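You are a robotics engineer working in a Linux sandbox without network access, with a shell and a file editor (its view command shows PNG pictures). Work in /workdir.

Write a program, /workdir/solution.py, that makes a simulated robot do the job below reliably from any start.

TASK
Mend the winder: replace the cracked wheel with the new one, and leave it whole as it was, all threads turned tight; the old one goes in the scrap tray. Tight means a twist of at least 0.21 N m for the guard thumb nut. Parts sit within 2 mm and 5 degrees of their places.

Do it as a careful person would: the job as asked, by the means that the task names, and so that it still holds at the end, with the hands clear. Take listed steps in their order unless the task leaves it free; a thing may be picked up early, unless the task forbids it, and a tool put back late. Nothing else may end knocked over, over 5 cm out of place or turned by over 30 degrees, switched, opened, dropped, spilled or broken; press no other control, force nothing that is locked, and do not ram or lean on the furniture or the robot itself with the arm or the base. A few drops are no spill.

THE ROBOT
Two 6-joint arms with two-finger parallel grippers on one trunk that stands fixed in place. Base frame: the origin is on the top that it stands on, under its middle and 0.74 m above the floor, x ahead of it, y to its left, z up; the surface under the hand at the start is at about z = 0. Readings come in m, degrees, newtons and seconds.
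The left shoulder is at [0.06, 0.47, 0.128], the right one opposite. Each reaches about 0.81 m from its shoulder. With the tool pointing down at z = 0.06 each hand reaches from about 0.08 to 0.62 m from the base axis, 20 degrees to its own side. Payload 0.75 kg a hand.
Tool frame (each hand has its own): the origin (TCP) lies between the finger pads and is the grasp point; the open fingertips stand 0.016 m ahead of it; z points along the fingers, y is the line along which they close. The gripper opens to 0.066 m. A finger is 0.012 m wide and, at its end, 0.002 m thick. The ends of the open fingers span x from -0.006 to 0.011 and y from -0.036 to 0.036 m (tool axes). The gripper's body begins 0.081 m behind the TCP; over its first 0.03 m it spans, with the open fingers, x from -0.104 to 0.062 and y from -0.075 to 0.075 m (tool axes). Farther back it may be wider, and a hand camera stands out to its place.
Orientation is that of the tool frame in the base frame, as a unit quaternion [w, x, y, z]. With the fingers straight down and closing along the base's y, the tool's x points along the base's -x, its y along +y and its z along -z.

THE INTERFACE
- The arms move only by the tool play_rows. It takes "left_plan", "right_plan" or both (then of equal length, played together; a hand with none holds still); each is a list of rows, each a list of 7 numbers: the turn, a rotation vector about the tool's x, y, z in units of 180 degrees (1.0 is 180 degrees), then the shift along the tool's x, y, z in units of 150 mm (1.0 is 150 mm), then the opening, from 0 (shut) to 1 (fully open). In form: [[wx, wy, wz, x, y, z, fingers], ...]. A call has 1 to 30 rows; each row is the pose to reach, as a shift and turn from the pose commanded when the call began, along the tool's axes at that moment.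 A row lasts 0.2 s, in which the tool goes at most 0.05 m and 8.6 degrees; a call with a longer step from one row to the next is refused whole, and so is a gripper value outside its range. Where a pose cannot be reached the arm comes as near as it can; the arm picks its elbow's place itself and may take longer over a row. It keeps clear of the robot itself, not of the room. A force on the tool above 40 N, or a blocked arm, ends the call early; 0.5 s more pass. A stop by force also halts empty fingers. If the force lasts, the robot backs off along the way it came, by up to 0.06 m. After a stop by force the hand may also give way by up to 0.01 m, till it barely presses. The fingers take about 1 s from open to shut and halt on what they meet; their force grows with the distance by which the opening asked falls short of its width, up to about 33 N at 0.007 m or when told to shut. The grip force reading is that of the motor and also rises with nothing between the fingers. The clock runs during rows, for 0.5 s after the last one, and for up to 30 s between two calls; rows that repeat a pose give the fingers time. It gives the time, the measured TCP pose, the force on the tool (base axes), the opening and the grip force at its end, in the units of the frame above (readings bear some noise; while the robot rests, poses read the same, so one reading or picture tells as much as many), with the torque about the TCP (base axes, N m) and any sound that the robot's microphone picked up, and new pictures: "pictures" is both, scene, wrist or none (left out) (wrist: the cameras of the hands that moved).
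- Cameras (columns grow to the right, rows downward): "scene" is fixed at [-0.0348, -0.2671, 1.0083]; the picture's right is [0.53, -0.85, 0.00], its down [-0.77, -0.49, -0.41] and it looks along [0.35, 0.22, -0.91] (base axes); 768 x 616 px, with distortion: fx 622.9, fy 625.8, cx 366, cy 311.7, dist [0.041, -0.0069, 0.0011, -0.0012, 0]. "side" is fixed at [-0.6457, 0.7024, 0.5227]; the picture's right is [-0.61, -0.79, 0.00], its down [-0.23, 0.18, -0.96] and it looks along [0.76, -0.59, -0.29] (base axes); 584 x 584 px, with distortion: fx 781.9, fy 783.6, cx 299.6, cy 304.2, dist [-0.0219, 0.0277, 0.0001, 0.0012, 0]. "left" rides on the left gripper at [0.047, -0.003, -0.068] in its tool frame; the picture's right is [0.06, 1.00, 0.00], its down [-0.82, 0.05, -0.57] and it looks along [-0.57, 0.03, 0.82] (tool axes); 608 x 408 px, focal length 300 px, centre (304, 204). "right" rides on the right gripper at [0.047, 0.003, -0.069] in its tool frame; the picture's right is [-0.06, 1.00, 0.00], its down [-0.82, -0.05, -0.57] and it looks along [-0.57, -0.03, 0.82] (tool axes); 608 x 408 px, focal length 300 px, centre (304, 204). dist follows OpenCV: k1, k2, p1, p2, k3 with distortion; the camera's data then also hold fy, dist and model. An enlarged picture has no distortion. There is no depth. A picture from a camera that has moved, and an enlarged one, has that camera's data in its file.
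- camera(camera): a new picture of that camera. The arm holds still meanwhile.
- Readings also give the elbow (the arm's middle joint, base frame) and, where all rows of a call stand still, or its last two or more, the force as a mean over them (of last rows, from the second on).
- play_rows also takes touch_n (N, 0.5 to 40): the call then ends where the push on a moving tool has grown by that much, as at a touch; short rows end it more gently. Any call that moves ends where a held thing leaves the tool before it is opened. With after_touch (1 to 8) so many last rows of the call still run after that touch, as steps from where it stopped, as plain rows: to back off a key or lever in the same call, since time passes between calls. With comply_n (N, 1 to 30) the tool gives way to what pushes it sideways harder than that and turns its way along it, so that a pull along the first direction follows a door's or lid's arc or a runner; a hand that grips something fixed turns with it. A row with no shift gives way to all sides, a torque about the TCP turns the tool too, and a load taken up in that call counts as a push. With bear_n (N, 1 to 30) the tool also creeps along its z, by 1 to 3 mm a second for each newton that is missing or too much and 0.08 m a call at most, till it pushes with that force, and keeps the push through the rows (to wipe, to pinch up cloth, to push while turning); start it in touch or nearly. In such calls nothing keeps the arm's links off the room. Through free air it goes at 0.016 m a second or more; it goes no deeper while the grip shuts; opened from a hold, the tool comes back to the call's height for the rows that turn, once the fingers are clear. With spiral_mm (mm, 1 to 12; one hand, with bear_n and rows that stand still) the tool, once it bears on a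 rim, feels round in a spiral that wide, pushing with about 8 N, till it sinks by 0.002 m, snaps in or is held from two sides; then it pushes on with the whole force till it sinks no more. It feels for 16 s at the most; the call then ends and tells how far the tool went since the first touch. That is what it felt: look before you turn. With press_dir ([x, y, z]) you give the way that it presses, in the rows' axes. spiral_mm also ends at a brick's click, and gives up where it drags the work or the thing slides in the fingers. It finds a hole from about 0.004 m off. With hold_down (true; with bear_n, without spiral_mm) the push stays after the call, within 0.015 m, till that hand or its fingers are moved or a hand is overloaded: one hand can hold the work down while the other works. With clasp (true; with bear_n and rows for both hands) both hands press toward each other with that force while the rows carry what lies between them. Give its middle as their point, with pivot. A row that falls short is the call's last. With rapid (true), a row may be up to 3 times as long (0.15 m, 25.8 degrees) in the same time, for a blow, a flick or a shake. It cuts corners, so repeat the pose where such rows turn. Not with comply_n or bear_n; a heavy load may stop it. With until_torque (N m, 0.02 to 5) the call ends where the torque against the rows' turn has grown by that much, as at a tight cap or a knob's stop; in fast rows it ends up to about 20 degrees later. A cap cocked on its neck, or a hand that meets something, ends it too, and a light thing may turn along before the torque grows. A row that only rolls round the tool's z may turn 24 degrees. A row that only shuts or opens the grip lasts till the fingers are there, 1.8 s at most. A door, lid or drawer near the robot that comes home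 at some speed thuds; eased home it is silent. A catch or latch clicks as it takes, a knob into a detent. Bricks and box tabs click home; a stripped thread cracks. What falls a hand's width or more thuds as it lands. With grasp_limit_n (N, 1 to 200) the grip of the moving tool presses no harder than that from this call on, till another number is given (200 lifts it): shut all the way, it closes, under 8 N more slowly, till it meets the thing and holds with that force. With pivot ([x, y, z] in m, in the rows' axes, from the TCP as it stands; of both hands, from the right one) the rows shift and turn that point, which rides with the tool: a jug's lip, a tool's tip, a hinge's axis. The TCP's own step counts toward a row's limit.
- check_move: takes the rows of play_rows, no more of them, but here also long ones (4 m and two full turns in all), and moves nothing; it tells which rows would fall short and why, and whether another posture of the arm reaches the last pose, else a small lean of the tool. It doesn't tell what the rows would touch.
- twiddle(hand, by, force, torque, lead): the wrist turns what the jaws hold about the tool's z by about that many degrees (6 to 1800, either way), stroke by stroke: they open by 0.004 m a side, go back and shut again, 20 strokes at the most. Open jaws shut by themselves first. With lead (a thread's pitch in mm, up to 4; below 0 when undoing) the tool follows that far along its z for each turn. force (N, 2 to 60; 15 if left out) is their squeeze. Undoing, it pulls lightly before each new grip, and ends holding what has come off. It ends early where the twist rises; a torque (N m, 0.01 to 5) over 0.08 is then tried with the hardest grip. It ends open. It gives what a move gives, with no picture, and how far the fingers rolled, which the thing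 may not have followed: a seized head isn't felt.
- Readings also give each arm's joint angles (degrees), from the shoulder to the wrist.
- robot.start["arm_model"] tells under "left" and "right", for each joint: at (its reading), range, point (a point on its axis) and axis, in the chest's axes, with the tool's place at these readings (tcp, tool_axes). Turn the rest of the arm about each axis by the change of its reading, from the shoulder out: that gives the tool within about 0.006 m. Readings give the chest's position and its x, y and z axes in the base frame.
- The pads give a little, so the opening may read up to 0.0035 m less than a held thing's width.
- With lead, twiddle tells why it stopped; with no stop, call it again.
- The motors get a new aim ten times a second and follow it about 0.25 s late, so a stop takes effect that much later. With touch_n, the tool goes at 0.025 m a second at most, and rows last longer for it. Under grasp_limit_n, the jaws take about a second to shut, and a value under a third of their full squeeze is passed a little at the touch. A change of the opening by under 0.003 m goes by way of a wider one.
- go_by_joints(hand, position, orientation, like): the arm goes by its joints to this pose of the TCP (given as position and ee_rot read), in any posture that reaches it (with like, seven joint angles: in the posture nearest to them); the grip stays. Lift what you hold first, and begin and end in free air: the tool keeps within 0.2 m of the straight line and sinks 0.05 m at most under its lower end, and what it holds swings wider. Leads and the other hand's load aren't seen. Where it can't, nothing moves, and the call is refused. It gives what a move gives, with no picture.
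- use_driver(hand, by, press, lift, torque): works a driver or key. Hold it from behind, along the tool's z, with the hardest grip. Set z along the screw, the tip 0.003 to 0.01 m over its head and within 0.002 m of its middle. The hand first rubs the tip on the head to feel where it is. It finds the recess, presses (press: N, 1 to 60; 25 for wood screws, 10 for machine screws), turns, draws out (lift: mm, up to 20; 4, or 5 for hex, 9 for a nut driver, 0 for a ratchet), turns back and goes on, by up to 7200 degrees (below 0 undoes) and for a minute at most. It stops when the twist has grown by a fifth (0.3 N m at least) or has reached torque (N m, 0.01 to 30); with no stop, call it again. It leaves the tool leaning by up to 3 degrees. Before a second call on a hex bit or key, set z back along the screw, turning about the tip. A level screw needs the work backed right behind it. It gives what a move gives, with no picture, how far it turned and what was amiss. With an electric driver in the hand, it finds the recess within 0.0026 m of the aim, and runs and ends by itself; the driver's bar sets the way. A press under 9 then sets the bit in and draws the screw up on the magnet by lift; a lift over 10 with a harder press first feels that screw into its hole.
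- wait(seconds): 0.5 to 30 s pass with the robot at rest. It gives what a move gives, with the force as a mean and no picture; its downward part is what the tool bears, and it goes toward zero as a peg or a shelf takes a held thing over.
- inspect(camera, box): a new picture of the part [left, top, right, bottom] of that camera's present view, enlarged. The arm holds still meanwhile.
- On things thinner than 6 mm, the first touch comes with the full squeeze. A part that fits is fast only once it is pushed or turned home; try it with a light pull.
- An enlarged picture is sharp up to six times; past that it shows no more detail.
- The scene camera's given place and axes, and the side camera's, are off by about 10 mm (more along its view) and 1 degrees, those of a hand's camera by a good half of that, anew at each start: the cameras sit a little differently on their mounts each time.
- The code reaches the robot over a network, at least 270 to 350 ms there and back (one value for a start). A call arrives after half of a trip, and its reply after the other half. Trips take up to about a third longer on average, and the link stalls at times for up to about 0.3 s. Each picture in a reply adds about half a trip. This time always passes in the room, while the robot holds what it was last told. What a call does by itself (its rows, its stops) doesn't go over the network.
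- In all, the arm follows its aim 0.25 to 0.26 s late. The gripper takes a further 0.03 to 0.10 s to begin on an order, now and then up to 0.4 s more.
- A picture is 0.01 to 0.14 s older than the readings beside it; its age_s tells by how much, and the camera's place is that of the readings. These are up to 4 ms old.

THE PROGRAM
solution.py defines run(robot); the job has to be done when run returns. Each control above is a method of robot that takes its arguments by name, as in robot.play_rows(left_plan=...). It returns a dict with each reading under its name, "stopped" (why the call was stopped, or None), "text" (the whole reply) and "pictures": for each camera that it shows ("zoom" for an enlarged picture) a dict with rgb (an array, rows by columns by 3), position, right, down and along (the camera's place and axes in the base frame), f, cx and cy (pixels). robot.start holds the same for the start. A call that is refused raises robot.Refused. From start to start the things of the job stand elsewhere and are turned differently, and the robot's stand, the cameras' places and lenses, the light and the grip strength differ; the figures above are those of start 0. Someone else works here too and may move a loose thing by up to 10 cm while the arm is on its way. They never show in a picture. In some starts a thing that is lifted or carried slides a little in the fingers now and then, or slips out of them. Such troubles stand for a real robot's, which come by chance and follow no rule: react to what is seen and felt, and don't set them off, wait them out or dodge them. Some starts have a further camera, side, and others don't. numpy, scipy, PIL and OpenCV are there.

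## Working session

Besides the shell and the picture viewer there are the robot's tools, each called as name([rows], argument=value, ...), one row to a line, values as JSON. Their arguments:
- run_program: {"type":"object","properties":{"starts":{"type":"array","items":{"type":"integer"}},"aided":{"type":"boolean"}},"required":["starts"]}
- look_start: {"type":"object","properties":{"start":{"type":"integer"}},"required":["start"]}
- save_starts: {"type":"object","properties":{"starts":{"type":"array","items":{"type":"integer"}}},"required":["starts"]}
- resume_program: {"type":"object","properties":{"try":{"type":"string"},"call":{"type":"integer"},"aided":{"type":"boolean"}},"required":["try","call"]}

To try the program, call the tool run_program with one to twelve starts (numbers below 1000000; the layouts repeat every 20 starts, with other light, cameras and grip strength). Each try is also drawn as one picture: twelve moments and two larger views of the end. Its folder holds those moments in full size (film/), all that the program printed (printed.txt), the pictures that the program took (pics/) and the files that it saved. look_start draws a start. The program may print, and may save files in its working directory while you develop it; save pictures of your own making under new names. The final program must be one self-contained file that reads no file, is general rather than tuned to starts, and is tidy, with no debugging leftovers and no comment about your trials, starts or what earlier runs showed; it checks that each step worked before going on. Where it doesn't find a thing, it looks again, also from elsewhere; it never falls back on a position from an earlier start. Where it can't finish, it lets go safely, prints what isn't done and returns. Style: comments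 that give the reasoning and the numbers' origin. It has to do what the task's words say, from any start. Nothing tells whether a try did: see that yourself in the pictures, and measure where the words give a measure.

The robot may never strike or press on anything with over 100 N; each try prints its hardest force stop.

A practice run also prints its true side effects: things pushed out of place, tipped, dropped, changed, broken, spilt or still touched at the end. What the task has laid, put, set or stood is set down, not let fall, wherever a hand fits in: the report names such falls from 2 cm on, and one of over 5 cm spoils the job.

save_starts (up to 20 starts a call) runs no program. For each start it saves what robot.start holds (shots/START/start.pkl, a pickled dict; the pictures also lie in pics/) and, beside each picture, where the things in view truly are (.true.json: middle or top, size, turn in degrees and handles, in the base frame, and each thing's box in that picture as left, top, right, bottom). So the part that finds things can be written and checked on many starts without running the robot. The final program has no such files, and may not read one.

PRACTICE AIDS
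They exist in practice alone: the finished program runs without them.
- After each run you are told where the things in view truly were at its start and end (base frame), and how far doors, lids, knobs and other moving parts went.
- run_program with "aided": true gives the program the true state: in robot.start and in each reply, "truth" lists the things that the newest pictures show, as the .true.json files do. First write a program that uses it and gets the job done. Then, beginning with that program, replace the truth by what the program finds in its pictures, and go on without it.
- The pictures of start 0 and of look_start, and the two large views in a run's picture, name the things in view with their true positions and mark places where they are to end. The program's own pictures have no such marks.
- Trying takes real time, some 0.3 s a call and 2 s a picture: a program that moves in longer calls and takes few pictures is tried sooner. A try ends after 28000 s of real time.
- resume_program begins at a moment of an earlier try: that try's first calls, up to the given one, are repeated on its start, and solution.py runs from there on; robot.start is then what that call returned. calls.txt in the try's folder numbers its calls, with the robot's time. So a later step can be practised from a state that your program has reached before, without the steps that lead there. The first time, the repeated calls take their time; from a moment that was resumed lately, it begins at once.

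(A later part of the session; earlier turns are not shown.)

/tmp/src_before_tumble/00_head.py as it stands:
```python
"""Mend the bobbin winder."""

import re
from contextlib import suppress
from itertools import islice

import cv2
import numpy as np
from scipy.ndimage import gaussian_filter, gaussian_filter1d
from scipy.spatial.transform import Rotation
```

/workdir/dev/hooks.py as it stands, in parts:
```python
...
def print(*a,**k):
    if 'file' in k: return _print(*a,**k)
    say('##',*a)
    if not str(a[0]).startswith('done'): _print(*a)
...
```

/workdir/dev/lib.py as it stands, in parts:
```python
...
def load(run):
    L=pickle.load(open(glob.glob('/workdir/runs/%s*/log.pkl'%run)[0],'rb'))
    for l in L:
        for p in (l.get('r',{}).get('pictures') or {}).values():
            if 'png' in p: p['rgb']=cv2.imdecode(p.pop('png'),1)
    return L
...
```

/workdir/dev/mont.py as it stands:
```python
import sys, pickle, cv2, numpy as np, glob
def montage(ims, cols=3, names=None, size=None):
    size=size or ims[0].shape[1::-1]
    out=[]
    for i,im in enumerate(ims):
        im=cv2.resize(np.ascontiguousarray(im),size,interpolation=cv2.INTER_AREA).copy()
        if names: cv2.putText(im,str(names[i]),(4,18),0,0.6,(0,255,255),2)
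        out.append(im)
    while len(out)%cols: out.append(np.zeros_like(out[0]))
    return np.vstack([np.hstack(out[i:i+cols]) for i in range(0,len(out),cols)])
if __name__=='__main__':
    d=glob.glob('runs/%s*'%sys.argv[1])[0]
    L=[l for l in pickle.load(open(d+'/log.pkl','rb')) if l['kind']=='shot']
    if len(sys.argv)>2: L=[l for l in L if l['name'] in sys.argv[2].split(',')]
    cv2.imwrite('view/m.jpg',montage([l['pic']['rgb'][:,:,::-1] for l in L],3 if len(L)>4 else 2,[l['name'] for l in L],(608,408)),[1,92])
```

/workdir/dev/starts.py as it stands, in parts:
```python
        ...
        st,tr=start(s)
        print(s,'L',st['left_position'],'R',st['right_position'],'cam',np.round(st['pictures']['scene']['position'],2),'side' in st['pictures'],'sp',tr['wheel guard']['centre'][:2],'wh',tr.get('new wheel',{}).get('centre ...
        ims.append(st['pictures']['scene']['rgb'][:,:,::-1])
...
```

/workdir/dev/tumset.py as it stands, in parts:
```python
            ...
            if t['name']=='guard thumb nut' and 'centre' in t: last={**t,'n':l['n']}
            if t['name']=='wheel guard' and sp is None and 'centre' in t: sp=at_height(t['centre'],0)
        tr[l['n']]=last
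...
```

View /workdir/view/m.jpg

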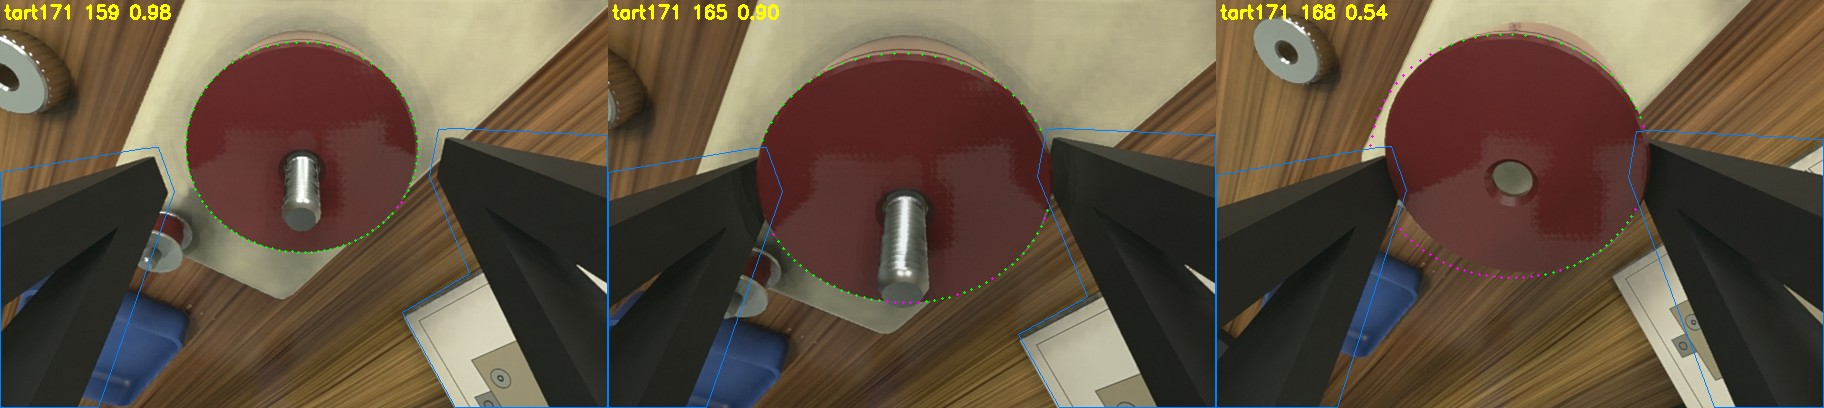

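```bash
cd /workdir && python3 - <<'E'
import sys; sys.path.insert(0,'dev')
from lib import *
L=load('027_start171')
for l in L[164:325]:
    for t in l['r'].get('truth') or []:
        if t['name']=='wheel guard': print(l['n'],l['call'],t['centre'],t['tilt'])
for l in L[166:168]+L[178:183]+L[320:]: print(l['n'],l['call'],l['r'].get('right_position'),l['r'].get('right_opening'),l['r'].get('right_grip_force'),l['r'].get('stopped'), l['r']['text'][-100:].replace('\n','|') if 'right_opening' in l['r'] else '')
E
```

```text
164 camera [0.245, -0.02, 0.059] 0
165 inspect [0.245, -0.02, 0.059] 0
166 play_rows [0.245, -0.02, 0.059] 0
167 play_rows [0.244, -0.021, 0.105] 6
168 inspect [0.244, -0.021, 0.105] 6
169 check_move [0.244, -0.02, 0.106] 6
170 check_move [0.244, -0.02, 0.106] 6
171 play_rows [0.334, -0.144, 0.04] 5
172 play_rows [0.335, -0.146, 0.034] 5
173 play_rows [0.336, -0.148, 0.028] 6
174 play_rows [0.337, -0.147, 0.021] 6
175 play_rows [0.336, -0.148, 0.016] 6
176 play_rows [0.337, -0.147, 0.016] 6
177 play_rows [0.337, -0.147, 0.016] 6
178 play_rows [0.337, -0.147, 0.016] 6
179 play_rows [0.337, -0.146, 0.016] 6
180 play_rows [0.337, -0.146, 0.015] 4
181 play_rows [0.337, -0.146, 0.015] 4
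182 play_rows [0.338, -0.146, 0.052] 4
183 check_move [0.338, -0.146, 0.053] 4
184 check_move [0.339, -0.146, 0.053] 4
185 play_rows [0.347, -0.172, 0.04] 3
186 play_rows [0.35, -0.177, 0.032] 3
187 play_rows [0.348, -0.181, 0.028] 3
188 play_rows [0.349, -0.182, 0.027] 3
189 play_rows [0.348, -0.18, 0.024] 3
190 play_rows [0.345, -0.18, 0.016] 4
191 play_rows [0.347, -0.18, 0.015] 4
192 play_rows [0.348, -0.179, 0.015] 4
193 play_rows [0.35, -0.178, 0.052] 3
194 check_move [0.35, -0.178, 0.054] 3
195 check_move [0.35, -0.178, 0.054] 3
196 play_rows [0.125, -0.156, 0.039] 1
197 play_rows [0.12, -0.162, 0.032] 3
198 play_rows [0.117, -0.163, 0.027] 4
199 play_rows [0.117, -0.163, 0.021] 4
200 play_rows [0.117, -0.163, 0.016] 4
201 play_rows [0.118, -0.162, 0.015] 3
202 play_rows [0.118, -0.161, 0.014] 3
203 play_rows [0.122, -0.16, 0.057] 2
204 check_move [0.122, -0.159, 0.058] 2
205 check_move [0.122, -0.159, 0.059] 2
206 play_rows [0.095, -0.141, 0.038] 1
207 play_rows [0.087, -0.141, 0.034] 3
208 play_rows [0.085, -0.143, 0.03] 3
209 play_rows [0.085, -0.144, 0.024] 3
210 play_rows [0.086, -0.144, 0.018] 3
211 play_rows [0.086, -0.145, 0.016] 3
212 play_rows [0.086, -0.145, 0.015] 3
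213 play_rows [0.091, -0.144, 0.056] 2
214 check_move [0.091, -0.144, 0.056] 2
215 check_move [0.091, -0.144, 0.056] 2
216 play_rows [0.167, -0.141, 0.04] 3
217 play_rows [0.165, -0.141, 0.035] 3
218 play_rows [0.164, -0.14, 0.031] 3
219 play_rows [0.163, -0.142, 0.026] 3
220 play_rows [0.163, -0.143, 0.021] 3
221 play_rows [0.163, -0.143, 0.015] 3
222 play_rows [0.164, -0.143, 0.015] 3
223 play_rows [0.168, -0.141, 0.056] 3
224 check_move [0.168, -0.141, 0.056] 2
225 check_move [0.168, -0.141, 0.056] 2
226 play_rows [0.377, -0.175, 0.044] 5
227 play_rows [0.37, -0.18, 0.035] 3
228 play_rows [0.37, -0.18, 0.03] 3
229 play_rows [0.374, -0.176, 0.026] 3
230 play_rows [0.372, -0.178, 0.02] 3
231 play_rows [0.37, -0.178, 0.014] 3
232 play_rows [0.37, -0.177, 0.014] 3
233 play_rows [0.372, -0.178, 0.053] 4
234 check_move [0.372, -0.178, 0.053] 4
235 check_move [0.372, -0.177, 0.053] 4
236 play_rows [0.162, -0.014, 0.045] 5
237 play_rows [0.155, -0.02, 0.037] 3
238 play_rows [0.152, -0.02, 0.033] 3
239 play_rows [0.152, -0.02, 0.027] 3
240 play_rows [0.152, -0.02, 0.021] 3
241 play_rows [0.151, -0.021, 0.014] 3
242 play_rows [0.152, -0.021, 0.014] 3
243 play_rows [0.157, -0.02, 0.052] 2
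244 check_move [0.157, -0.02, 0.053] 2
245 check_move [0.157, -0.02, 0.053] 2
246 play_rows [0.349, -0.114, 0.044] 5
247 play_rows [0.344, -0.115, 0.036] 4
248 play_rows [0.342, -0.117, 0.031] 3
249 play_rows [0.342, -0.117, 0.026] 3
250 play_rows [0.343, -0.117, 0.019] 3
251 play_rows [0.343, -0.118, 0.014] 3
252 play_rows [0.343, -0.118, 0.014] 3
253 play_rows [0.345, -0.117, 0.053] 3
254 check_move [0.345, -0.117, 0.053] 3
255 check_move [0.346, -0.117, 0.053] 3
256 play_rows [0.349, -0.203, 0.03] 4
257 play_rows [0.348, -0.205, 0.028] 4
258 play_rows [0.344, -0.206, 0.026] 3
259 play_rows [0.345, -0.205, 0.022] 3
260 play_rows [0.345, -0.207, 0.016] 3
261 play_rows [0.344, -0.207, 0.014] 3
262 play_rows [0.345, -0.206, 0.014] 3
263 play_rows [0.346, -0.204, 0.053] 3
264 check_move [0.346, -0.204, 0.054] 3
265 check_move [0.346, -0.204, 0.054] 3
266 play_rows [0.188, -0.185, 0.049] 1
267 play_rows [0.096, -0.162, 0.039] 5
268 play_rows [0.09, -0.169, 0.033] 3
269 play_rows [0.087, -0.171, 0.027] 3
270 play_rows [0.087, -0.171, 0.02] 3
271 play_rows [0.088, -0.169, 0.015] 3
272 play_rows [0.089, -0.169, 0.015] 3
273 play_rows [0.094, -0.167, 0.056] 3
274 check_move [0.094, -0.167, 0.056] 3
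275 check_move [0.094, -0.166, 0.056] 3
276 play_rows [0.307, -0.15, 0.043] 3
277 play_rows [0.305, -0.153, 0.036] 3
278 play_rows [0.306, -0.152, 0.033] 3
279 play_rows [0.306, -0.152, 0.028] 3
280 play_rows [0.304, -0.152, 0.022] 3
281 play_rows [0.303, -0.153, 0.015] 3
282 play_rows [0.304, -0.153, 0.014] 3
283 play_rows [0.306, -0.152, 0.053] 3
284 check_move [0.306, -0.152, 0.053] 3
285 check_move [0.306, -0.152, 0.053] 3
286 play_rows [0.111, -0.198, 0.036] 3
287 play_rows [0.106, -0.202, 0.03] 3
288 play_rows [0.103, -0.206, 0.024] 2
289 play_rows [0.103, -0.204, 0.018] 2
290 play_rows [0.104, -0.203, 0.015] 3
291 play_rows [0.104, -0.203, 0.014] 2
292 play_rows [0.108, -0.202, 0.056] 2
293 check_move [0.108, -0.202, 0.056] 2
294 check_move [0.108, -0.202, 0.056] 2
295 play_rows [0.338, -0.143, 0.046] 5
296 play_rows [0.333, -0.148, 0.04] 3
297 play_rows [0.33, -0.15, 0.034] 2
298 play_rows [0.33, -0.148, 0.028] 2
299 play_rows [0.331, -0.147, 0.022] 3
300 play_rows [0.331, -0.148, 0.016] 3
301 play_rows [0.331, -0.149, 0.014] 3
302 play_rows [0.331, -0.15, 0.014] 2
303 play_rows [0.332, -0.15, 0.054] 3
304 check_move [0.333, -0.15, 0.054] 3
305 check_move [0.333, -0.15, 0.055] 3
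306 play_rows [0.347, -0.173, 0.031] 3
307 play_rows [0.346, -0.176, 0.029] 3
308 play_rows [0.345, -0.176, 0.027] 3
309 play_rows [0.344, -0.176, 0.022] 3
310 play_rows [0.343, -0.176, 0.017] 3
311 play_rows [0.342, -0.176, 0.014] 3
312 play_rows [0.341, -0.177, 0.014] 2
313 play_rows [0.343, -0.175, 0.054] 2
314 check_move [0.342, -0.175, 0.054] 2
315 check_move [0.343, -0.175, 0.054] 2
316 play_rows [0.121, -0.151, 0.037] 3
317 play_rows [0.115, -0.157, 0.031] 1
318 play_rows [0.112, -0.16, 0.025] 0
319 play_rows [0.113, -0.158, 0.019] 1
320 play_rows [0.115, -0.158, 0.014] 1
321 play_rows [0.115, -0.159, 0.013] 0
322 play_rows [0.12, -0.158, 0.055] 2
323 check_move [0.12, -0.158, 0.055] 2
324 check_move [0.12, -0.158, 0.055] 2
166 play_rows [0.245, -0.0163, 0.0713] 0.0568 32.8 None ition: [0.0, -0.0001, 0.1281]|chest axes: [[1.0, 0.0, 0.0001], [0.0, 1.0, 0.0], [-0.0001, 0.0, 1.0]]
167 play_rows [0.244, -0.0181, 0.1261] 0.0573 32.8 None est position: [0.0, -0.0001, 0.1281]|chest axes: [[1.0, 0.0, 0.0], [0.0, 1.0, 0.0], [0.0, 0.0, 1.0]]
178 play_rows [0.3356, -0.1466, 0.0387] 0.0567 32.1 None [0.0, -0.0001, 0.1281]|chest axes: [[1.0, 0.0, 0.0001], [0.0, 1.0, -0.0001], [-0.0001, 0.0001, 1.0]]
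179 play_rows [0.3356, -0.1464, 0.0385] 0.0567 32.1 None [0.0, -0.0001, 0.1281]|chest axes: [[1.0, 0.0, 0.0001], [0.0, 1.0, -0.0001], [-0.0001, 0.0001, 1.0]]
180 play_rows [0.336, -0.146, 0.0372] 0.0571 32.1 None [0.0, -0.0001, 0.1281]|chest axes: [[1.0, 0.0, 0.0001], [0.0, 1.0, -0.0001], [-0.0001, 0.0001, 1.0]]
181 play_rows [0.336, -0.1459, 0.0368] 0.0571 31.4 stopped in row 3 (right hand): the force on the tool changed by as much as was asked; the commanded pose now lies on the row's line, as far along as the tool got by as much as was asked; the commanded pose now lies on the row's line, as far along as the tool got
182 play_rows [0.3378, -0.1455, 0.0745] 0.0571 31.0 None est position: [0.0, -0.0001, 0.1281]|chest axes: [[1.0, 0.0, 0.0], [0.0, 1.0, 0.0], [0.0, 0.0, 1.0]]
320 play_rows [0.1159, -0.1561, 0.0374] 0.055 31.5 None est position: [0.0, -0.0001, 0.1281]|chest axes: [[1.0, 0.0, 0.0], [0.0, 1.0, 0.0], [0.0, 0.0, 1.0]]
321 play_rows [0.1162, -0.1576, 0.037] 0.055 31.8 stopped in row 2 (right hand): the force on the tool changed by as much as was asked; the commanded pose now lies on the row's line, as far along as the tool got by as much as was asked; the commanded pose now lies on the row's line, as far along as the tool got
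322 play_rows [0.1205, -0.156, 0.0788] 0.055 31.6 None est position: [0.0, -0.0001, 0.1281]|chest axes: [[1.0, 0.0, 0.0], [0.0, 1.0, 0.0], [0.0, 0.0, 1.0]]
323 check_move None None None None 
324 check_move None None None None 
325 play_rows [0.1146, -0.1465, 0.0715] 0.0257 0.0 stopped in row 17 (right hand): the held thing left the tool; the commanded pose is now the measured one ped in row 17 (right hand): the held thing left the tool; the commanded pose is now the measured one
```

```bash
cd /workdir && wc -l src/*.py && cat dev/build.sh && cat src/00_head.py src/10_geometry.py
```

```text
   12 src/00_head.py
  100 src/10_geometry.py
  300 src/20_vision.py
  233 src/30_things.py
  289 src/40_arm.py
  174 src/50_bench.py
  534 src/60_job.py
 1642 total
#!/bin/bash
# usage: build.sh            final program;  build.sh dev [RUN CALL]   with hooks (and replay)
cd /workdir; cat src/*.py > solution.py
if [ -n "$1" ]; then
  if [ -n "$2" ]; then echo "REPLAY=('$2',$3)" >> solution.py; else echo "REPLAY=None" >> solution.py; fi
  cat dev/hooks.py >> solution.py
fi
python3 -m py_compile solution.py
"""Mend the bobbin winder."""

import re
from contextlib import suppress
from functools import cached_property
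from itertools import islice

import cv2
import numpy as np
from scipy.ndimage import gaussian_filter, gaussian_filter1d
from scipy.spatial.transform import Rotation

# ---------------------------------------------------------------- geometry

UP = np.array([0.0, 0.0, 1.0])
FINGERS_DOWN = np.diag([-1.0, 1.0, -1.0])


class Trouble(Exception):
    """A step that didn't work and that the step itself can't put right."""


class Mishap(Trouble):
    """A slip or a miss, after which the step can be begun again."""


class OutOfReach(Mishap):
    """A pose that the arm can't take, or can't get to."""


def turn(rotvec):
    return Rotation.from_rotvec(rotvec).as_matrix()


def rotvec_of(axes):
    return Rotation.from_matrix(axes).as_rotvec()


def spin(degrees):
    return turn(UP * np.radians(degrees))


def unit(v):
    return v / np.maximum(np.linalg.norm(v, axis=-1, keepdims=True), 1e-12)


def across(v):
    """Length of the horizontal part."""
    return np.hypot(v[..., 0], v[..., 1])


def bearing(v):
    return np.degrees(np.arctan2(v[1], v[0]))


def wrap(degrees):
    return (degrees + 180) % 360 - 180


def angle_between(a, b):
    return np.degrees(np.arccos(np.clip(unit(a) @ unit(b), -1, 1)))


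def swing(a, b):
    """The smallest turn that takes direction a to direction b."""
    return turn(unit(np.cross(a, b)) * np.radians(angle_between(a, b)))


def at_height(p, z):
    return np.array([p[0], p[1], z])


def circle(radius, z=0.0, count=12):
    a = np.arange(count) * 2 * np.pi / count
    return np.c_[radius * np.cos(a), radius * np.sin(a), np.full(count, z)]


def grid(xs, ys, z=0.0):
    return np.array(np.meshgrid(xs, ys, z, indexing="ij")).reshape(3, -1).T


class Pose:
    """A frame: its origin p and its axes, the columns of R."""

    def __init__(self, p=(0, 0, 0), R=np.eye(3)):
        self.p, self.R = np.array(p, float), np.array(R, float)

    def __matmul__(self, other):
        return Pose(self.out(other.p), self.R @ other.R)

    def inverse(self):
        return Pose(-self.R.T @ self.p, self.R.T)

    def out(self, points):
        return np.asarray(points) @ self.R.T + self.p

    def into(self, points):
        return (np.asarray(points) - self.p) @ self.R

    def shifted(self, by):
        return Pose(self.p + by, self.R)


def upright(R):
    """These tool axes, swung till the fingers point straight down."""
    return swing(R[:, 2], -UP) @ R


def pointing_down(p, yaw, lean=0):
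    """A pose of the tool. It leans about the fingers' closing line; a lean above 0 takes the camera's side down."""
    return Pose(p, spin(yaw) @ FINGERS_DOWN @ turn([0, -np.radians(lean), 0]))
```

```bash
cd /workdir && cat src/60_job.py | head -520
```

```text
# ---------------------------------------------------------------- the job

HOVER = 0.05       # above a grasp: the part is in full view, and the fingers clear the spindle
SIGHT_YAW = -30    # to the winder: the camera sees three of its edges and the spool, and the fingers miss the pin
TIGHT = 0.21       # N m, as asked
TIGHTEN_TO = 0.33  # half as much again, as the twist is only reckoned from the motor's torque
# A bore finds the spindle's chamfered tip from 2 mm off. If it doesn't, the aim is varied by as
# much: first along the camera's line of sight (the tool's x), which the camera judges worst.
AIMS = 0.002 * np.array([(0, 0, 0), (1, 0, 0), (-1, 0, 0), (0, 1, 0), (0, -1, 0), (1.5, 1, 0), (1.5, -1, 0),
                         (-1.5, 1, 0), (-1.5, -1, 0)])


class Job:
    def __init__(self, robot):
        self.arms = [Arm(robot, "left"), Arm(robot, "right")]
        self.arm = None  # the one at work
        self.nut, self.guard = Nut(), Guard()
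        self.old, self.new = Wheel("cracked wheel", old_tyre), Wheel("new wheel", new_tyre)
        self.bench = Bench(robot, [self.nut, self.guard, self.old, self.new])

    # -- getting about

    def home(self, arm):
        """High over the arm's own side of the bench, out of the scene camera's way."""
        return pointing_down((0.27, 0.45 * np.sign(arm.shoulder[1]), 0.31), 0)

    def over_spindle(self, height):
        return at_height(self.bench.winder.p, height)

    def body(self):
        """Points on the hand and on what it holds."""
        arm = self.arm
        points = hand_points(arm.opening)
        return np.vstack([points, arm.held.out(arm.load.hull(0))]) if arm.load else points

    def travel(self, goal):
        """Go up, across and down, by the shortest way that leaves room."""
        arm, bench, start, body = self.arm, self.bench, self.arm.tool, self.body()
        aside = unit(np.cross(UP, goal.p - start.p))
        ways = []
        for lift in (0, 0.03, 0.06, 0.1):
            height = max(start.p[2], goal.p[2]) + lift
            for rise, fall in ((height, height), (start.p[2] + lift, goal.p[2] + lift)):
                up, over = Pose(at_height(start.p, rise), start.R), Pose(at_height(goal.p, fall), goal.R)
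                level = arm.line(up, over, 0.015, 7)
                for bow in (0, -0.05, 0.05, -0.12, 0.12):
                    bowed = [pose.shifted(aside * bow * np.sin(np.pi * (k + 1) / len(level)))
                             for k, pose in enumerate(level)]
                    way = arm.line(start, up, 0.015) + bowed + arm.line(over, goal, 0.015)
                    length = np.linalg.norm(np.diff([pose.p for pose in way], axis=0), axis=1).sum()
                    ways.append((length, way))
        queue = sorted((length, False, k) for k, (length, _) in enumerate(ways))
        while queue:  # a way costs at least its length, so only the short ones need rating
            cost, rated, k = queue.pop(0)
            way = [arm.within_reach(pose) for pose in ways[k][1]]
            if not rated:
                cost += 0.3 * (bench.crowding(way, body) + bench.near_wall([arm.elbow(pose) for pose in way])).sum()
                queue = sorted(queue + [(cost, True, k)])
            elif not any(arm.blocked(arm.route(*way))):
                return arm.go(*way)
        raise OutOfReach(f"there is no way for the {arm.side} arm")

    def rise(self, height):
        """Straight up, till the TCP is about that high. Going up, it trails its aim by 0.01 m."""
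        arm = self.arm
        for _ in range(3):
            if arm.tool.p[2] < height - 0.006:
                arm.go(Pose(at_height(arm.tool.p, height + 0.01), arm.tool.R), step=0.012)

    def park(self):
        if self.arm:
            self.travel(self.home(self.arm))
            self.arm = None

    def take_over(self, arm):
        if arm is not self.arm:
            self.park()
            self.arm = arm
        if not arm.calibrated:
            self.get_bearings()

    def get_bearings(self):
        """Measure where the arm's camera sits and by how much its readings are off."""
        arm, bench, winder = self.arm, self.bench, self.bench.winder
        arm.open(0.05)  # the fingers read true once they have moved
        arm.open(FULL_OPENING)
        yaw, spots = bearing(winder.R[:, 0]), patch(winder.p, 0.2, 0.008)
        for swung, height in ((0, 0.19), (-40, 0.17), (40, 0.17), (-80, 0.2), (80, 0.2), (0, 0.23)):
            place = winder.out([0, 0.02, height]) - spin(yaw + swung) @ [0.025, 0, 0]
            self.travel(pointing_down(place, yaw + swung))
            arm.camera.balance(bench.without_leaflet(arm.look()), spots[bench.distances(spots).min(0) > 0.02])
            if arm.calibrated or arm.calibrate():
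                view = self.view_past_parts()
                for guess, _ in view.candidates(WINDER_MARKS + [SPOOL_MARK], patch(winder.p, 0.07, 0.003), [yaw]):
                    found, share = view.fit(winder_outline, guess, 0.01, 4)
                    if share > 0.55:
                        arm.correct(winder @ found.inverse() @ arm.tool)
                        return
        raise Trouble(f"the {arm.side} hand's camera doesn't make out the winder")

    def view_past_parts(self):
        arm = self.arm
        view = arm.look()
        for part in self.bench.parts:
            pose = arm.tool @ arm.held if part is arm.load else part.pose
            if pose:
                view.mask(pose.out(part.hull()))
        return view

    def sight(self):
        """Measure the tool's true pose anew, against the winder."""
        arm, winder = self.arm, self.bench.winder
        view = self.view_past_parts()
        for doubt in (1, 3):
            found, share = view.fit(winder_outline, winder, 0.002 * doubt, doubt)
            if share > 0.55:
                arm.correct(winder @ found.inverse() @ arm.tool)
                return

    def rated(self, part, p, poses_at):
        """The tool's poses for the part at p, at every yaw, each with a cost for lack of room and for the turn."""
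        arm, winder = self.arm, self.bench.winder
        at_spindle = across(p - winder.p) < 0.01
        liked = bearing(winder.R[:, 0]) + SIGHT_YAW if at_spindle else arm.heading(p) + arm.roll(arm.tool)
        sight_line = np.linspace(arm.mount.p, [part.radius, 0, 0.005], 12)
        points = np.vstack([hand_points(part.opening), sight_line])
        for swung in range(-180, 180, 10):
            tool = poses_at(liked + swung)
            crowding = self.bench.crowding([tool.shifted(UP * z) for z in (0, 0.025, HOVER)], points, part).max()
            yield crowding + abs(swung) / (200 if at_spindle else 1000), tool

    def tool_to_put(self, part, p, worst=np.inf):
        """The tool's best pose to put the held part's frame at p."""
        level = part.level(self.arm.held).inverse()
        return self.best_of(self.rated(part, p, lambda yaw: Pose(p, spin(yaw)) @ level), worst)

    def tool_to_grasp(self, part):
        """The tool's best pose to grasp the part. It leans to get at it beside something, or to turn it over."""
        p, options = part.pose.p, []

        def tool_at(yaw):  # it leans about the middle of the pads, 0.006 m below the part's frame
            tool = self.arm.within_reach(pointing_down(p + UP * (part.bite + 0.02), yaw, lean))
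            return Pose(p - UP * 0.006 - tool.R[:, 2] * (part.bite + 0.006), tool.R)

        for lean in [0] if self.bench.on_spindle(part) else [0, LEANS[0] / 2, LEANS[0]]:
            off = abs(lean - LEANS[0] * part.upside_down)
            options += [(cost + part.askew(tool.R[:, 1]) + 0.15 * np.sqrt(off), tool)
                        for cost, tool in self.rated(part, p, tool_at)]
        return self.best_of(options, 6)

    def best_of(self, options, worst):
        """Of these costs and poses, the cheapest pose that the arm can take."""
        arm = self.arm
        options = sorted(((cost + 300 * max(0.01 - arm.slack(tool), 0) + 10 * (abs(arm.roll(tool)) > ROLL_LIMIT - 15), tool)
                          for cost, tool in options), key=lambda option: option[0])
        for cost, tool in options:
            if cost < min(options[0][0] + 1, worst) and not arm.blocked(arm.route(tool.shifted(UP * HOVER), tool))[-1]:
                return tool
        raise OutOfReach(f"there is no room for the {arm.side} hand")

    # -- finding things

    def lookouts(self):
        """Ways to look for something: with the hands out of the way, and then with each hand's camera."""
        self.park()
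        yield self.bench.camera.look
        for arm in self.arms:
            self.arm = arm
            for y in (0.28, 0.08):
                place = np.array([0.26, y * np.sign(arm.shoulder[1]), 0.33])  # above the leaflet's ridge
                for roll in (0, 120, -120):
                    arm.go(pointing_down(place, arm.heading(place) + roll))
                    yield arm.look
            arm.go(self.home(arm))
            self.arm = None

    def search(self, name, find):
        for look in self.lookouts():
            found = find(look)
            if found:
                return found
        raise Trouble(f"{name} can't be found")

    def survey(self):
        """Take both hands out of the scene camera's way, and see what stands where."""
        bench = self.bench
        for arm in self.arms:
            # The hands start just in front of the leaflet's ridge: back off from it first.
            back = arm.tool.p + [-0.06, 0.1 * (self.home(arm).p[1] - arm.tool.p[1]), 0]
            arm.go(Pose(at_height(back, max(back[2], 0.29)), arm.tool.R), self.home(arm))
        bench.camera.balance(bench.camera.look(), patch((0.25, 0), 0.25, 0.01))
        self.search("the winder, the tray or the leaflet", lambda look: bench.take_stock(look()))
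        stack = (self.old, self.guard, self.nut)
        for part in stack:
            part.pose = Pose(self.over_spindle(part.seated_top))
        self.park()
        bench.remember(stack)
        self.new.pose = bench.find_part(bench.camera.look, self.new)

    def see(self, part, within):
        """Look at the part from where the hand is. Tells whether it lies where it was thought to."""
        bench, expected = self.bench, part.pose
        if expected.p[2] > BODY_TOP:
            self.sight()
        found = bench.confirm(self.arm.look, part, expected)
        if not found and not isinstance(part, Tumbled):
            found = bench.find_part(self.arm.look, part)
        part.pose = found or expected
        return found and np.linalg.norm(found.p - expected.p) < within

    # -- handling parts

    def working_point(self, p):
        """Where the TCP must be able to point straight down, to work at p."""
        return at_height(p, 0.115 if across(p - self.bench.winder.p) < 0.01 else 0.05)

    def arm_for(self, *places):
        """The arm that reaches all these places best; failing that, the first of them."""
        def rank(arm):
            slacks = [arm.slack(pointing_down(self.working_point(p), 0)) for p in places]
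            reaches = all(arm.reaches(self.working_point(p)) for p in places)
            return reaches, (min(slacks) + 0.02 * (arm is self.arm) if reaches else slacks[0])
        return max(self.arms, key=rank)

    def locate(self, part):
        """Find the part, flat or tumbled, wherever it has got to."""
        def find(look):
            for shape in (part, part.tumbled):
                shape.pose = self.bench.find_part(look, shape)
                if shape.pose:
                    return shape
        return self.search(f"the {part.name}", find)

    def pick(self, part, target):
        """Lift the part, flat or tumbled, with the arm that suits the target."""
        for _ in range(10):
            shape = part if part.pose else part.tumbled if part.tumbled.pose else self.locate(part)
            self.take_over(self.arm_for(shape.pose.p, target))
            arm, expected = self.arm, shape.pose
            arm.open(FULL_OPENING)
            self.travel(self.tool_to_grasp(shape).shifted(UP * HOVER))
            if not self.see(shape, 0.012):
                if shape.pose is expected:
                    shape.forget()
            elif self.unscrew() if shape is self.nut and self.bench.on_spindle(shape) else self.grasp(shape):
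                return self.lift(shape)
            else:
                self.back_off(shape.pose.p[2] + HOVER)
        raise Trouble(f"the {part.name} can't be grasped")

    def grasp(self, part):
        """Lower the open fingers round the part, with a look before they pass its top and one at the end."""
        arm = self.arm
        arm.open(part.opening)
        grasp = self.tool_to_grasp(part)
        if angle_between(grasp.R[:, 0], arm.tool.R[:, 0]) > 15:
            self.travel(grasp.shifted(UP * HOVER))
        for above, within in ((0.018, 0.007), (0.0, 0.005)):
            goal = grasp.shifted(UP * above)
            arm.centre(goal, 0.002)
            arm.lower(goal)
            expected = part.pose.p
            if not self.see(part, within):
                return False
            grasp = grasp.shifted(part.pose.p - expected)
        arm.settle(grasp)
        return arm.tool.p[2] < grasp.p[2] + 0.004 and arm.shut_on(part)

    def lift(self, part):
        """Take the gripped part clear of where it lay."""
        arm = self.arm
        clear = SPINDLE_TIP + 0.012 if self.bench.on_spindle(part) else part.pose.p[2] + 0.015
        arm.load, part.pose, part.missed = part, None, []
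        self.rise(clear + part.height + arm.held.p[2])

    def back_off(self, height):
        """Let go of anything but the load, and rise."""
        arm = self.arm
        if not arm.load:
            arm.open(min(max(arm.opening, 0.03) + 0.008, FULL_OPENING))
        self.rise(height)

    def measure_load(self):
        """See how the part sits in the fingers, where it may have slid. Tells whether it was made out."""
        arm, part = self.arm, self.arm.load
        view = arm.look(arm.tool.out(arm.held.p), 1.7 * part.radius)
        # Between flat pads it can hardly shift along their closing line, nor tilt except about that line.
        view.pose = arm.mount
        for doubt in (1, 2.5):
            shift = np.array([0.002, 0.001, 0.002]) * doubt
            held, share = view.fit(part.outline, arm.held, shift, (1, 2 * doubt, 0.1), snap=True)
            if share > 0.55:
                arm.held = held
                return True
        return False

    def put_down(self, part, p):
        """Set the held part down with its foot at p. Tells whether it met the ground there and was let go."""
        arm = self.arm
        height = -part.level(arm.held).into(arm.held.out(part.hull(0)))[:, 2].min()
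        goal = self.tool_to_put(part, p + UP * height, worst=1)
        self.travel(goal.shifted(UP * 0.035))
        arm.lower(goal.shifted(UP * 0.012))
        landed = abs(arm.sink(goal.p[2], 4)) < 0.01
        if landed:
            arm.open(part.opening)
        self.rise(goal.p[2] + HOVER)
        return landed

    def put_down_nearby(self, part, arms):
        for spot in islice(self.bench.free_spots(part, arms), 12):
            with suppress(OutOfReach):
                if self.put_down(part, spot):
                    return
        raise Trouble(f"the {part.name} can't be set down")

    def set_aside(self, part, arms=None):
        self.measure_load()
        self.put_down_nearby(part, arms or [self.arm])
        return self.see(part, 0.15) and not self.bench.on_spindle(part)

    def turn_up(self, part):
        """Set a part down with its top face as nearly up as may be: from upside down on its rim, from there flat."""
        arm = self.arm
        if arm.load is part:
            arm.load, part.upside_down = part.tumbled, False
            arm.held = arm.held @ Pose(-UP * part.height / 2, FINGERS_DOWN)
        self.put_down_nearby(part.tumbled, [arm])
        part.tumbled.topple()

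    def scrap(self, part):
        """Set the held part down in the tray, which may have been moved since it was last seen."""
        arm, bench = self.arm, self.bench
        expected = bench.tray.p
        # The camera sees past the held part only on its own side of the fingers.
        tool = self.tool_to_put(part, expected + UP * 0.02)
        self.travel(Pose(at_height(expected + 0.025 * tool.R[:, 0], 0.125), tool.R))
        tray = bench.find_tray(self.view_past_parts()) or bench.find_tray(bench.camera.look())
        if not tray:
            self.set_aside(part)
            bench.tray = self.search("the tray", lambda look: bench.find_tray(look()))
            return False
        bench.tray = tray
        self.measure_load()
        if across(tray.p - expected) > 0.02 or not self.put_down(part, tray.p + UP * TRAY_FLOOR):
            return False
        return self.see(part, 0.03) and bench.in_tray(part)

    def slip_on(self, part, top):
        """Put the held part over the spindle and down, till its top face is at that height."""
        arm, place, travel = self.arm, self.over_spindle(top), SPINDLE_TIP + part.bore - top
        self.measure_load()
        self.travel(self.tool_to_put(part, place).shifted(UP * (travel + part.height - part.bore + 0.018)))
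        for aim in AIMS:
            for above in (0.012, 0.005):
                self.sight()
                self.measure_load()
                seated = self.tool_to_put(part, place)
                entry = seated.shifted(UP * (travel + above))
                arm.centre(entry, 0.003)
                arm.lower(entry)
            arm.centre(entry.shifted(entry.R @ aim), 0.0006)
            left, before = arm.sink(seated.p[2], 6), np.inf
            while 0.003 < left < before - 0.005:  # it rests on the tip, or it binds
                arm.wiggle()
                left, before = arm.sink(seated.p[2], 10), left
            if left <= 0.003:
                arm.open(part.opening)
                part.pose = Pose(place)
                return
            self.rise(entry.p[2] + 0.01)
        raise Trouble(f"the {part.name} doesn't go on the spindle")

    def fit_on(self, part):
        self.slip_on(part, part.seated_top)
        self.rise(part.seated_top + HOVER - 0.02)
        return self.see(part, 0.002)

    def bring(self, part, target, put):
        """Carry the part to target(), where put(part) lays it and tells whether it is right."""
        for _ in range(20):
            try:
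                if not (self.arm and self.arm.load):
                    self.pick(part, target())
                arm = self.arm
                leaning = angle_between(arm.held.R[:, 2], -UP) > 15
                if arm.load is not part or part.upside_down and leaning:
                    self.turn_up(part)
                elif self.arm_for(target(), arm.tool.p) is not arm and not arm.reaches(self.working_point(target())):
                    self.set_aside(part, self.arms)  # for the other arm to take
                elif part.upside_down or leaning:
                    self.set_aside(part)  # for a better grip
                elif put(part):
                    return
            except Mishap as mishap:
                print(f"{mishap}; trying again")
                part.tumbled.forget()  # it may have rolled, or have been something else
                self.back_off(np.clip(self.arm.tool.p[2] + 0.02, 0.08, 0.16))
        raise Trouble(f"the {part.name} doesn't get to its place")

    # -- the nut

    def thread_left(self):
        return self.nut.pose.p[2] - self.nut.seated_top

    def grip_nut(self, roll):
        """Let go of the nut, roll the wrist to that angle, see where the nut is and take a new grip."""
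        arm, nut = self.arm, self.nut
        arm.open(nut.opening - 0.003)
        arm.twist(roll - arm.roll(arm.read))
        nut.pose = self.bench.confirm(arm.look, nut, nut.pose) or nut.pose
        arm.settle(Pose(nut.pose.p + UP * nut.bite, upright(arm.tool.R)))
        if not arm.shut_on(nut):
            raise Mishap("the fingers missed the nut")

    def turn_nut(self, degrees, **options):
        """One stroke, in which the hand follows the thread. Tells whether the nut ran freely."""
        arm, nut = self.arm, self.nut
        before = arm.roll(arm.read)
        rise = np.clip(PITCH * degrees / 360, -max(self.thread_left(), 0), max(THREAD_TRAVEL - self.thread_left(), 0))
        free = arm.twist(degrees, rise, **options)
        nut.pose = nut.pose.shifted(UP * rise * (arm.roll(arm.read) - before) / degrees)
        return free

    def comes_off(self):
        """Whether a light pull lifts the gripped nut."""
        arm = self.arm
        before = arm.tool.p[2]
        arm.shift(UP * 0.022, step=0.004, touch_n=12)
        return arm.tool.p[2] > before + 0.004

    def unscrew(self):
        arm = self.arm
        self.grip_nut(arm.roll(arm.read))
        first, last = arm.roll_range()
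        for _ in range(30):
            self.grip_nut(first)
            near_end = self.nut.upside_down or self.thread_left() > THREAD_TRAVEL - 0.002
            self.turn_nut(last - first)
            if near_end and self.comes_off():
                return True
        raise Trouble("the nut doesn't come off")

    def screw_on(self, nut):
        arm = self.arm
        self.slip_on(nut, nut.seated_top + THREAD_TRAVEL)
        last, first = arm.roll_range()
        for stroke in range(30):
            self.grip_nut(first)
            if stroke < 3 and self.thread_left() < 0.003 and self.comes_off():
                nut.upside_down = True  # only then does it slide down past the thread
                self.lift(nut)
                return False
            if self.thread_left() > THREAD_TRAVEL - 0.0005:
                arm.shift(-UP * 0.002)  # a light push lets the thread catch
            if self.turn_nut(last - first, until_torque=0.14) and arm.moment < 0.14:
                continue
            if self.thread_left() > 0.003:  # it binds before it is home: never force a thread
                self.turn_nut(first - arm.roll(arm.read))
            elif self.tighten(first, last):
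                self.rise(nut.seated_top + HOVER)
                return True
        raise Trouble("the nut doesn't get tight")

    def tighten(self, first, last):
        """Turn the seated nut on in small steps. Tells whether it then bears the twist asked for, with a margin."""
        arm, nut = self.arm, self.nut
        # The wrist's own friction is read with open fingers, in the same way of turning.
        arm.open(nut.opening - 0.003)
        arm.twist(min(first, last + 230) - arm.roll(arm.read))
        friction = []
        for _ in range(3):
            arm.twist(-5, rest=3)
            friction.append(arm.moment)
        self.grip_nut(arm.roll(arm.read))
        twists, borne = [0.0], 0.0
        while arm.roll(arm.aim) > last + 5 and borne < TIGHTEN_TO:
            arm.twist(-5, rest=3)
            twists.append(arm.moment - np.mean(friction))
            borne = max(borne, np.mean(twists[-2:]), twists[-1] - 0.06)  # a single reading may be that far off
        arm.open(nut.opening)
        print(f"the nut bears {borne:.2f} N m")
        return borne > 1.25 * TIGHT

    # -- all of it

    def check(self):
        """With the hands away, see that the cracked wheel is still in the tray."""
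        bench, old = self.bench, self.old
        bench.tray = self.search("the tray", lambda look: bench.find_tray(look()))
        old.pose = bench.confirm(bench.camera.look, old, old.pose)
        if not (old.pose or self.locate(old) is old) or not bench.in_tray(old):
            self.bring(old, self.tray, self.scrap)

    def spindle(self):
        return self.bench.winder.p

    def tray(self):
        return self.bench.tray.p

    def steps(self):
        return [("see what stands where", self.survey),
                ("unscrew the thumb nut", lambda: self.bring(self.nut, self.spindle, self.set_aside)),
                ("take off the guard", lambda: self.bring(self.guard, self.spindle, self.set_aside)),
                ("put the cracked wheel in the tray", lambda: self.bring(self.old, self.tray, self.scrap)),
                ("fit the new wheel", lambda: self.bring(self.new, self.spindle, self.fit_on)),
                ("fit the guard", lambda: self.bring(self.guard, self.spindle, self.fit_on)),
                ("screw the nut on tight", lambda: self.bring(self.nut, self.spindle, self.screw_on)),
                ("look it all over", self.check)]

    def withdraw(self):
        """Set down what is still held, let go and take the hand away."""
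        arm = self.arm
        if arm:
            if arm.load:
                self.put_down_nearby(arm.load, [arm])
            self.back_off(0.14)
            self.park()
```

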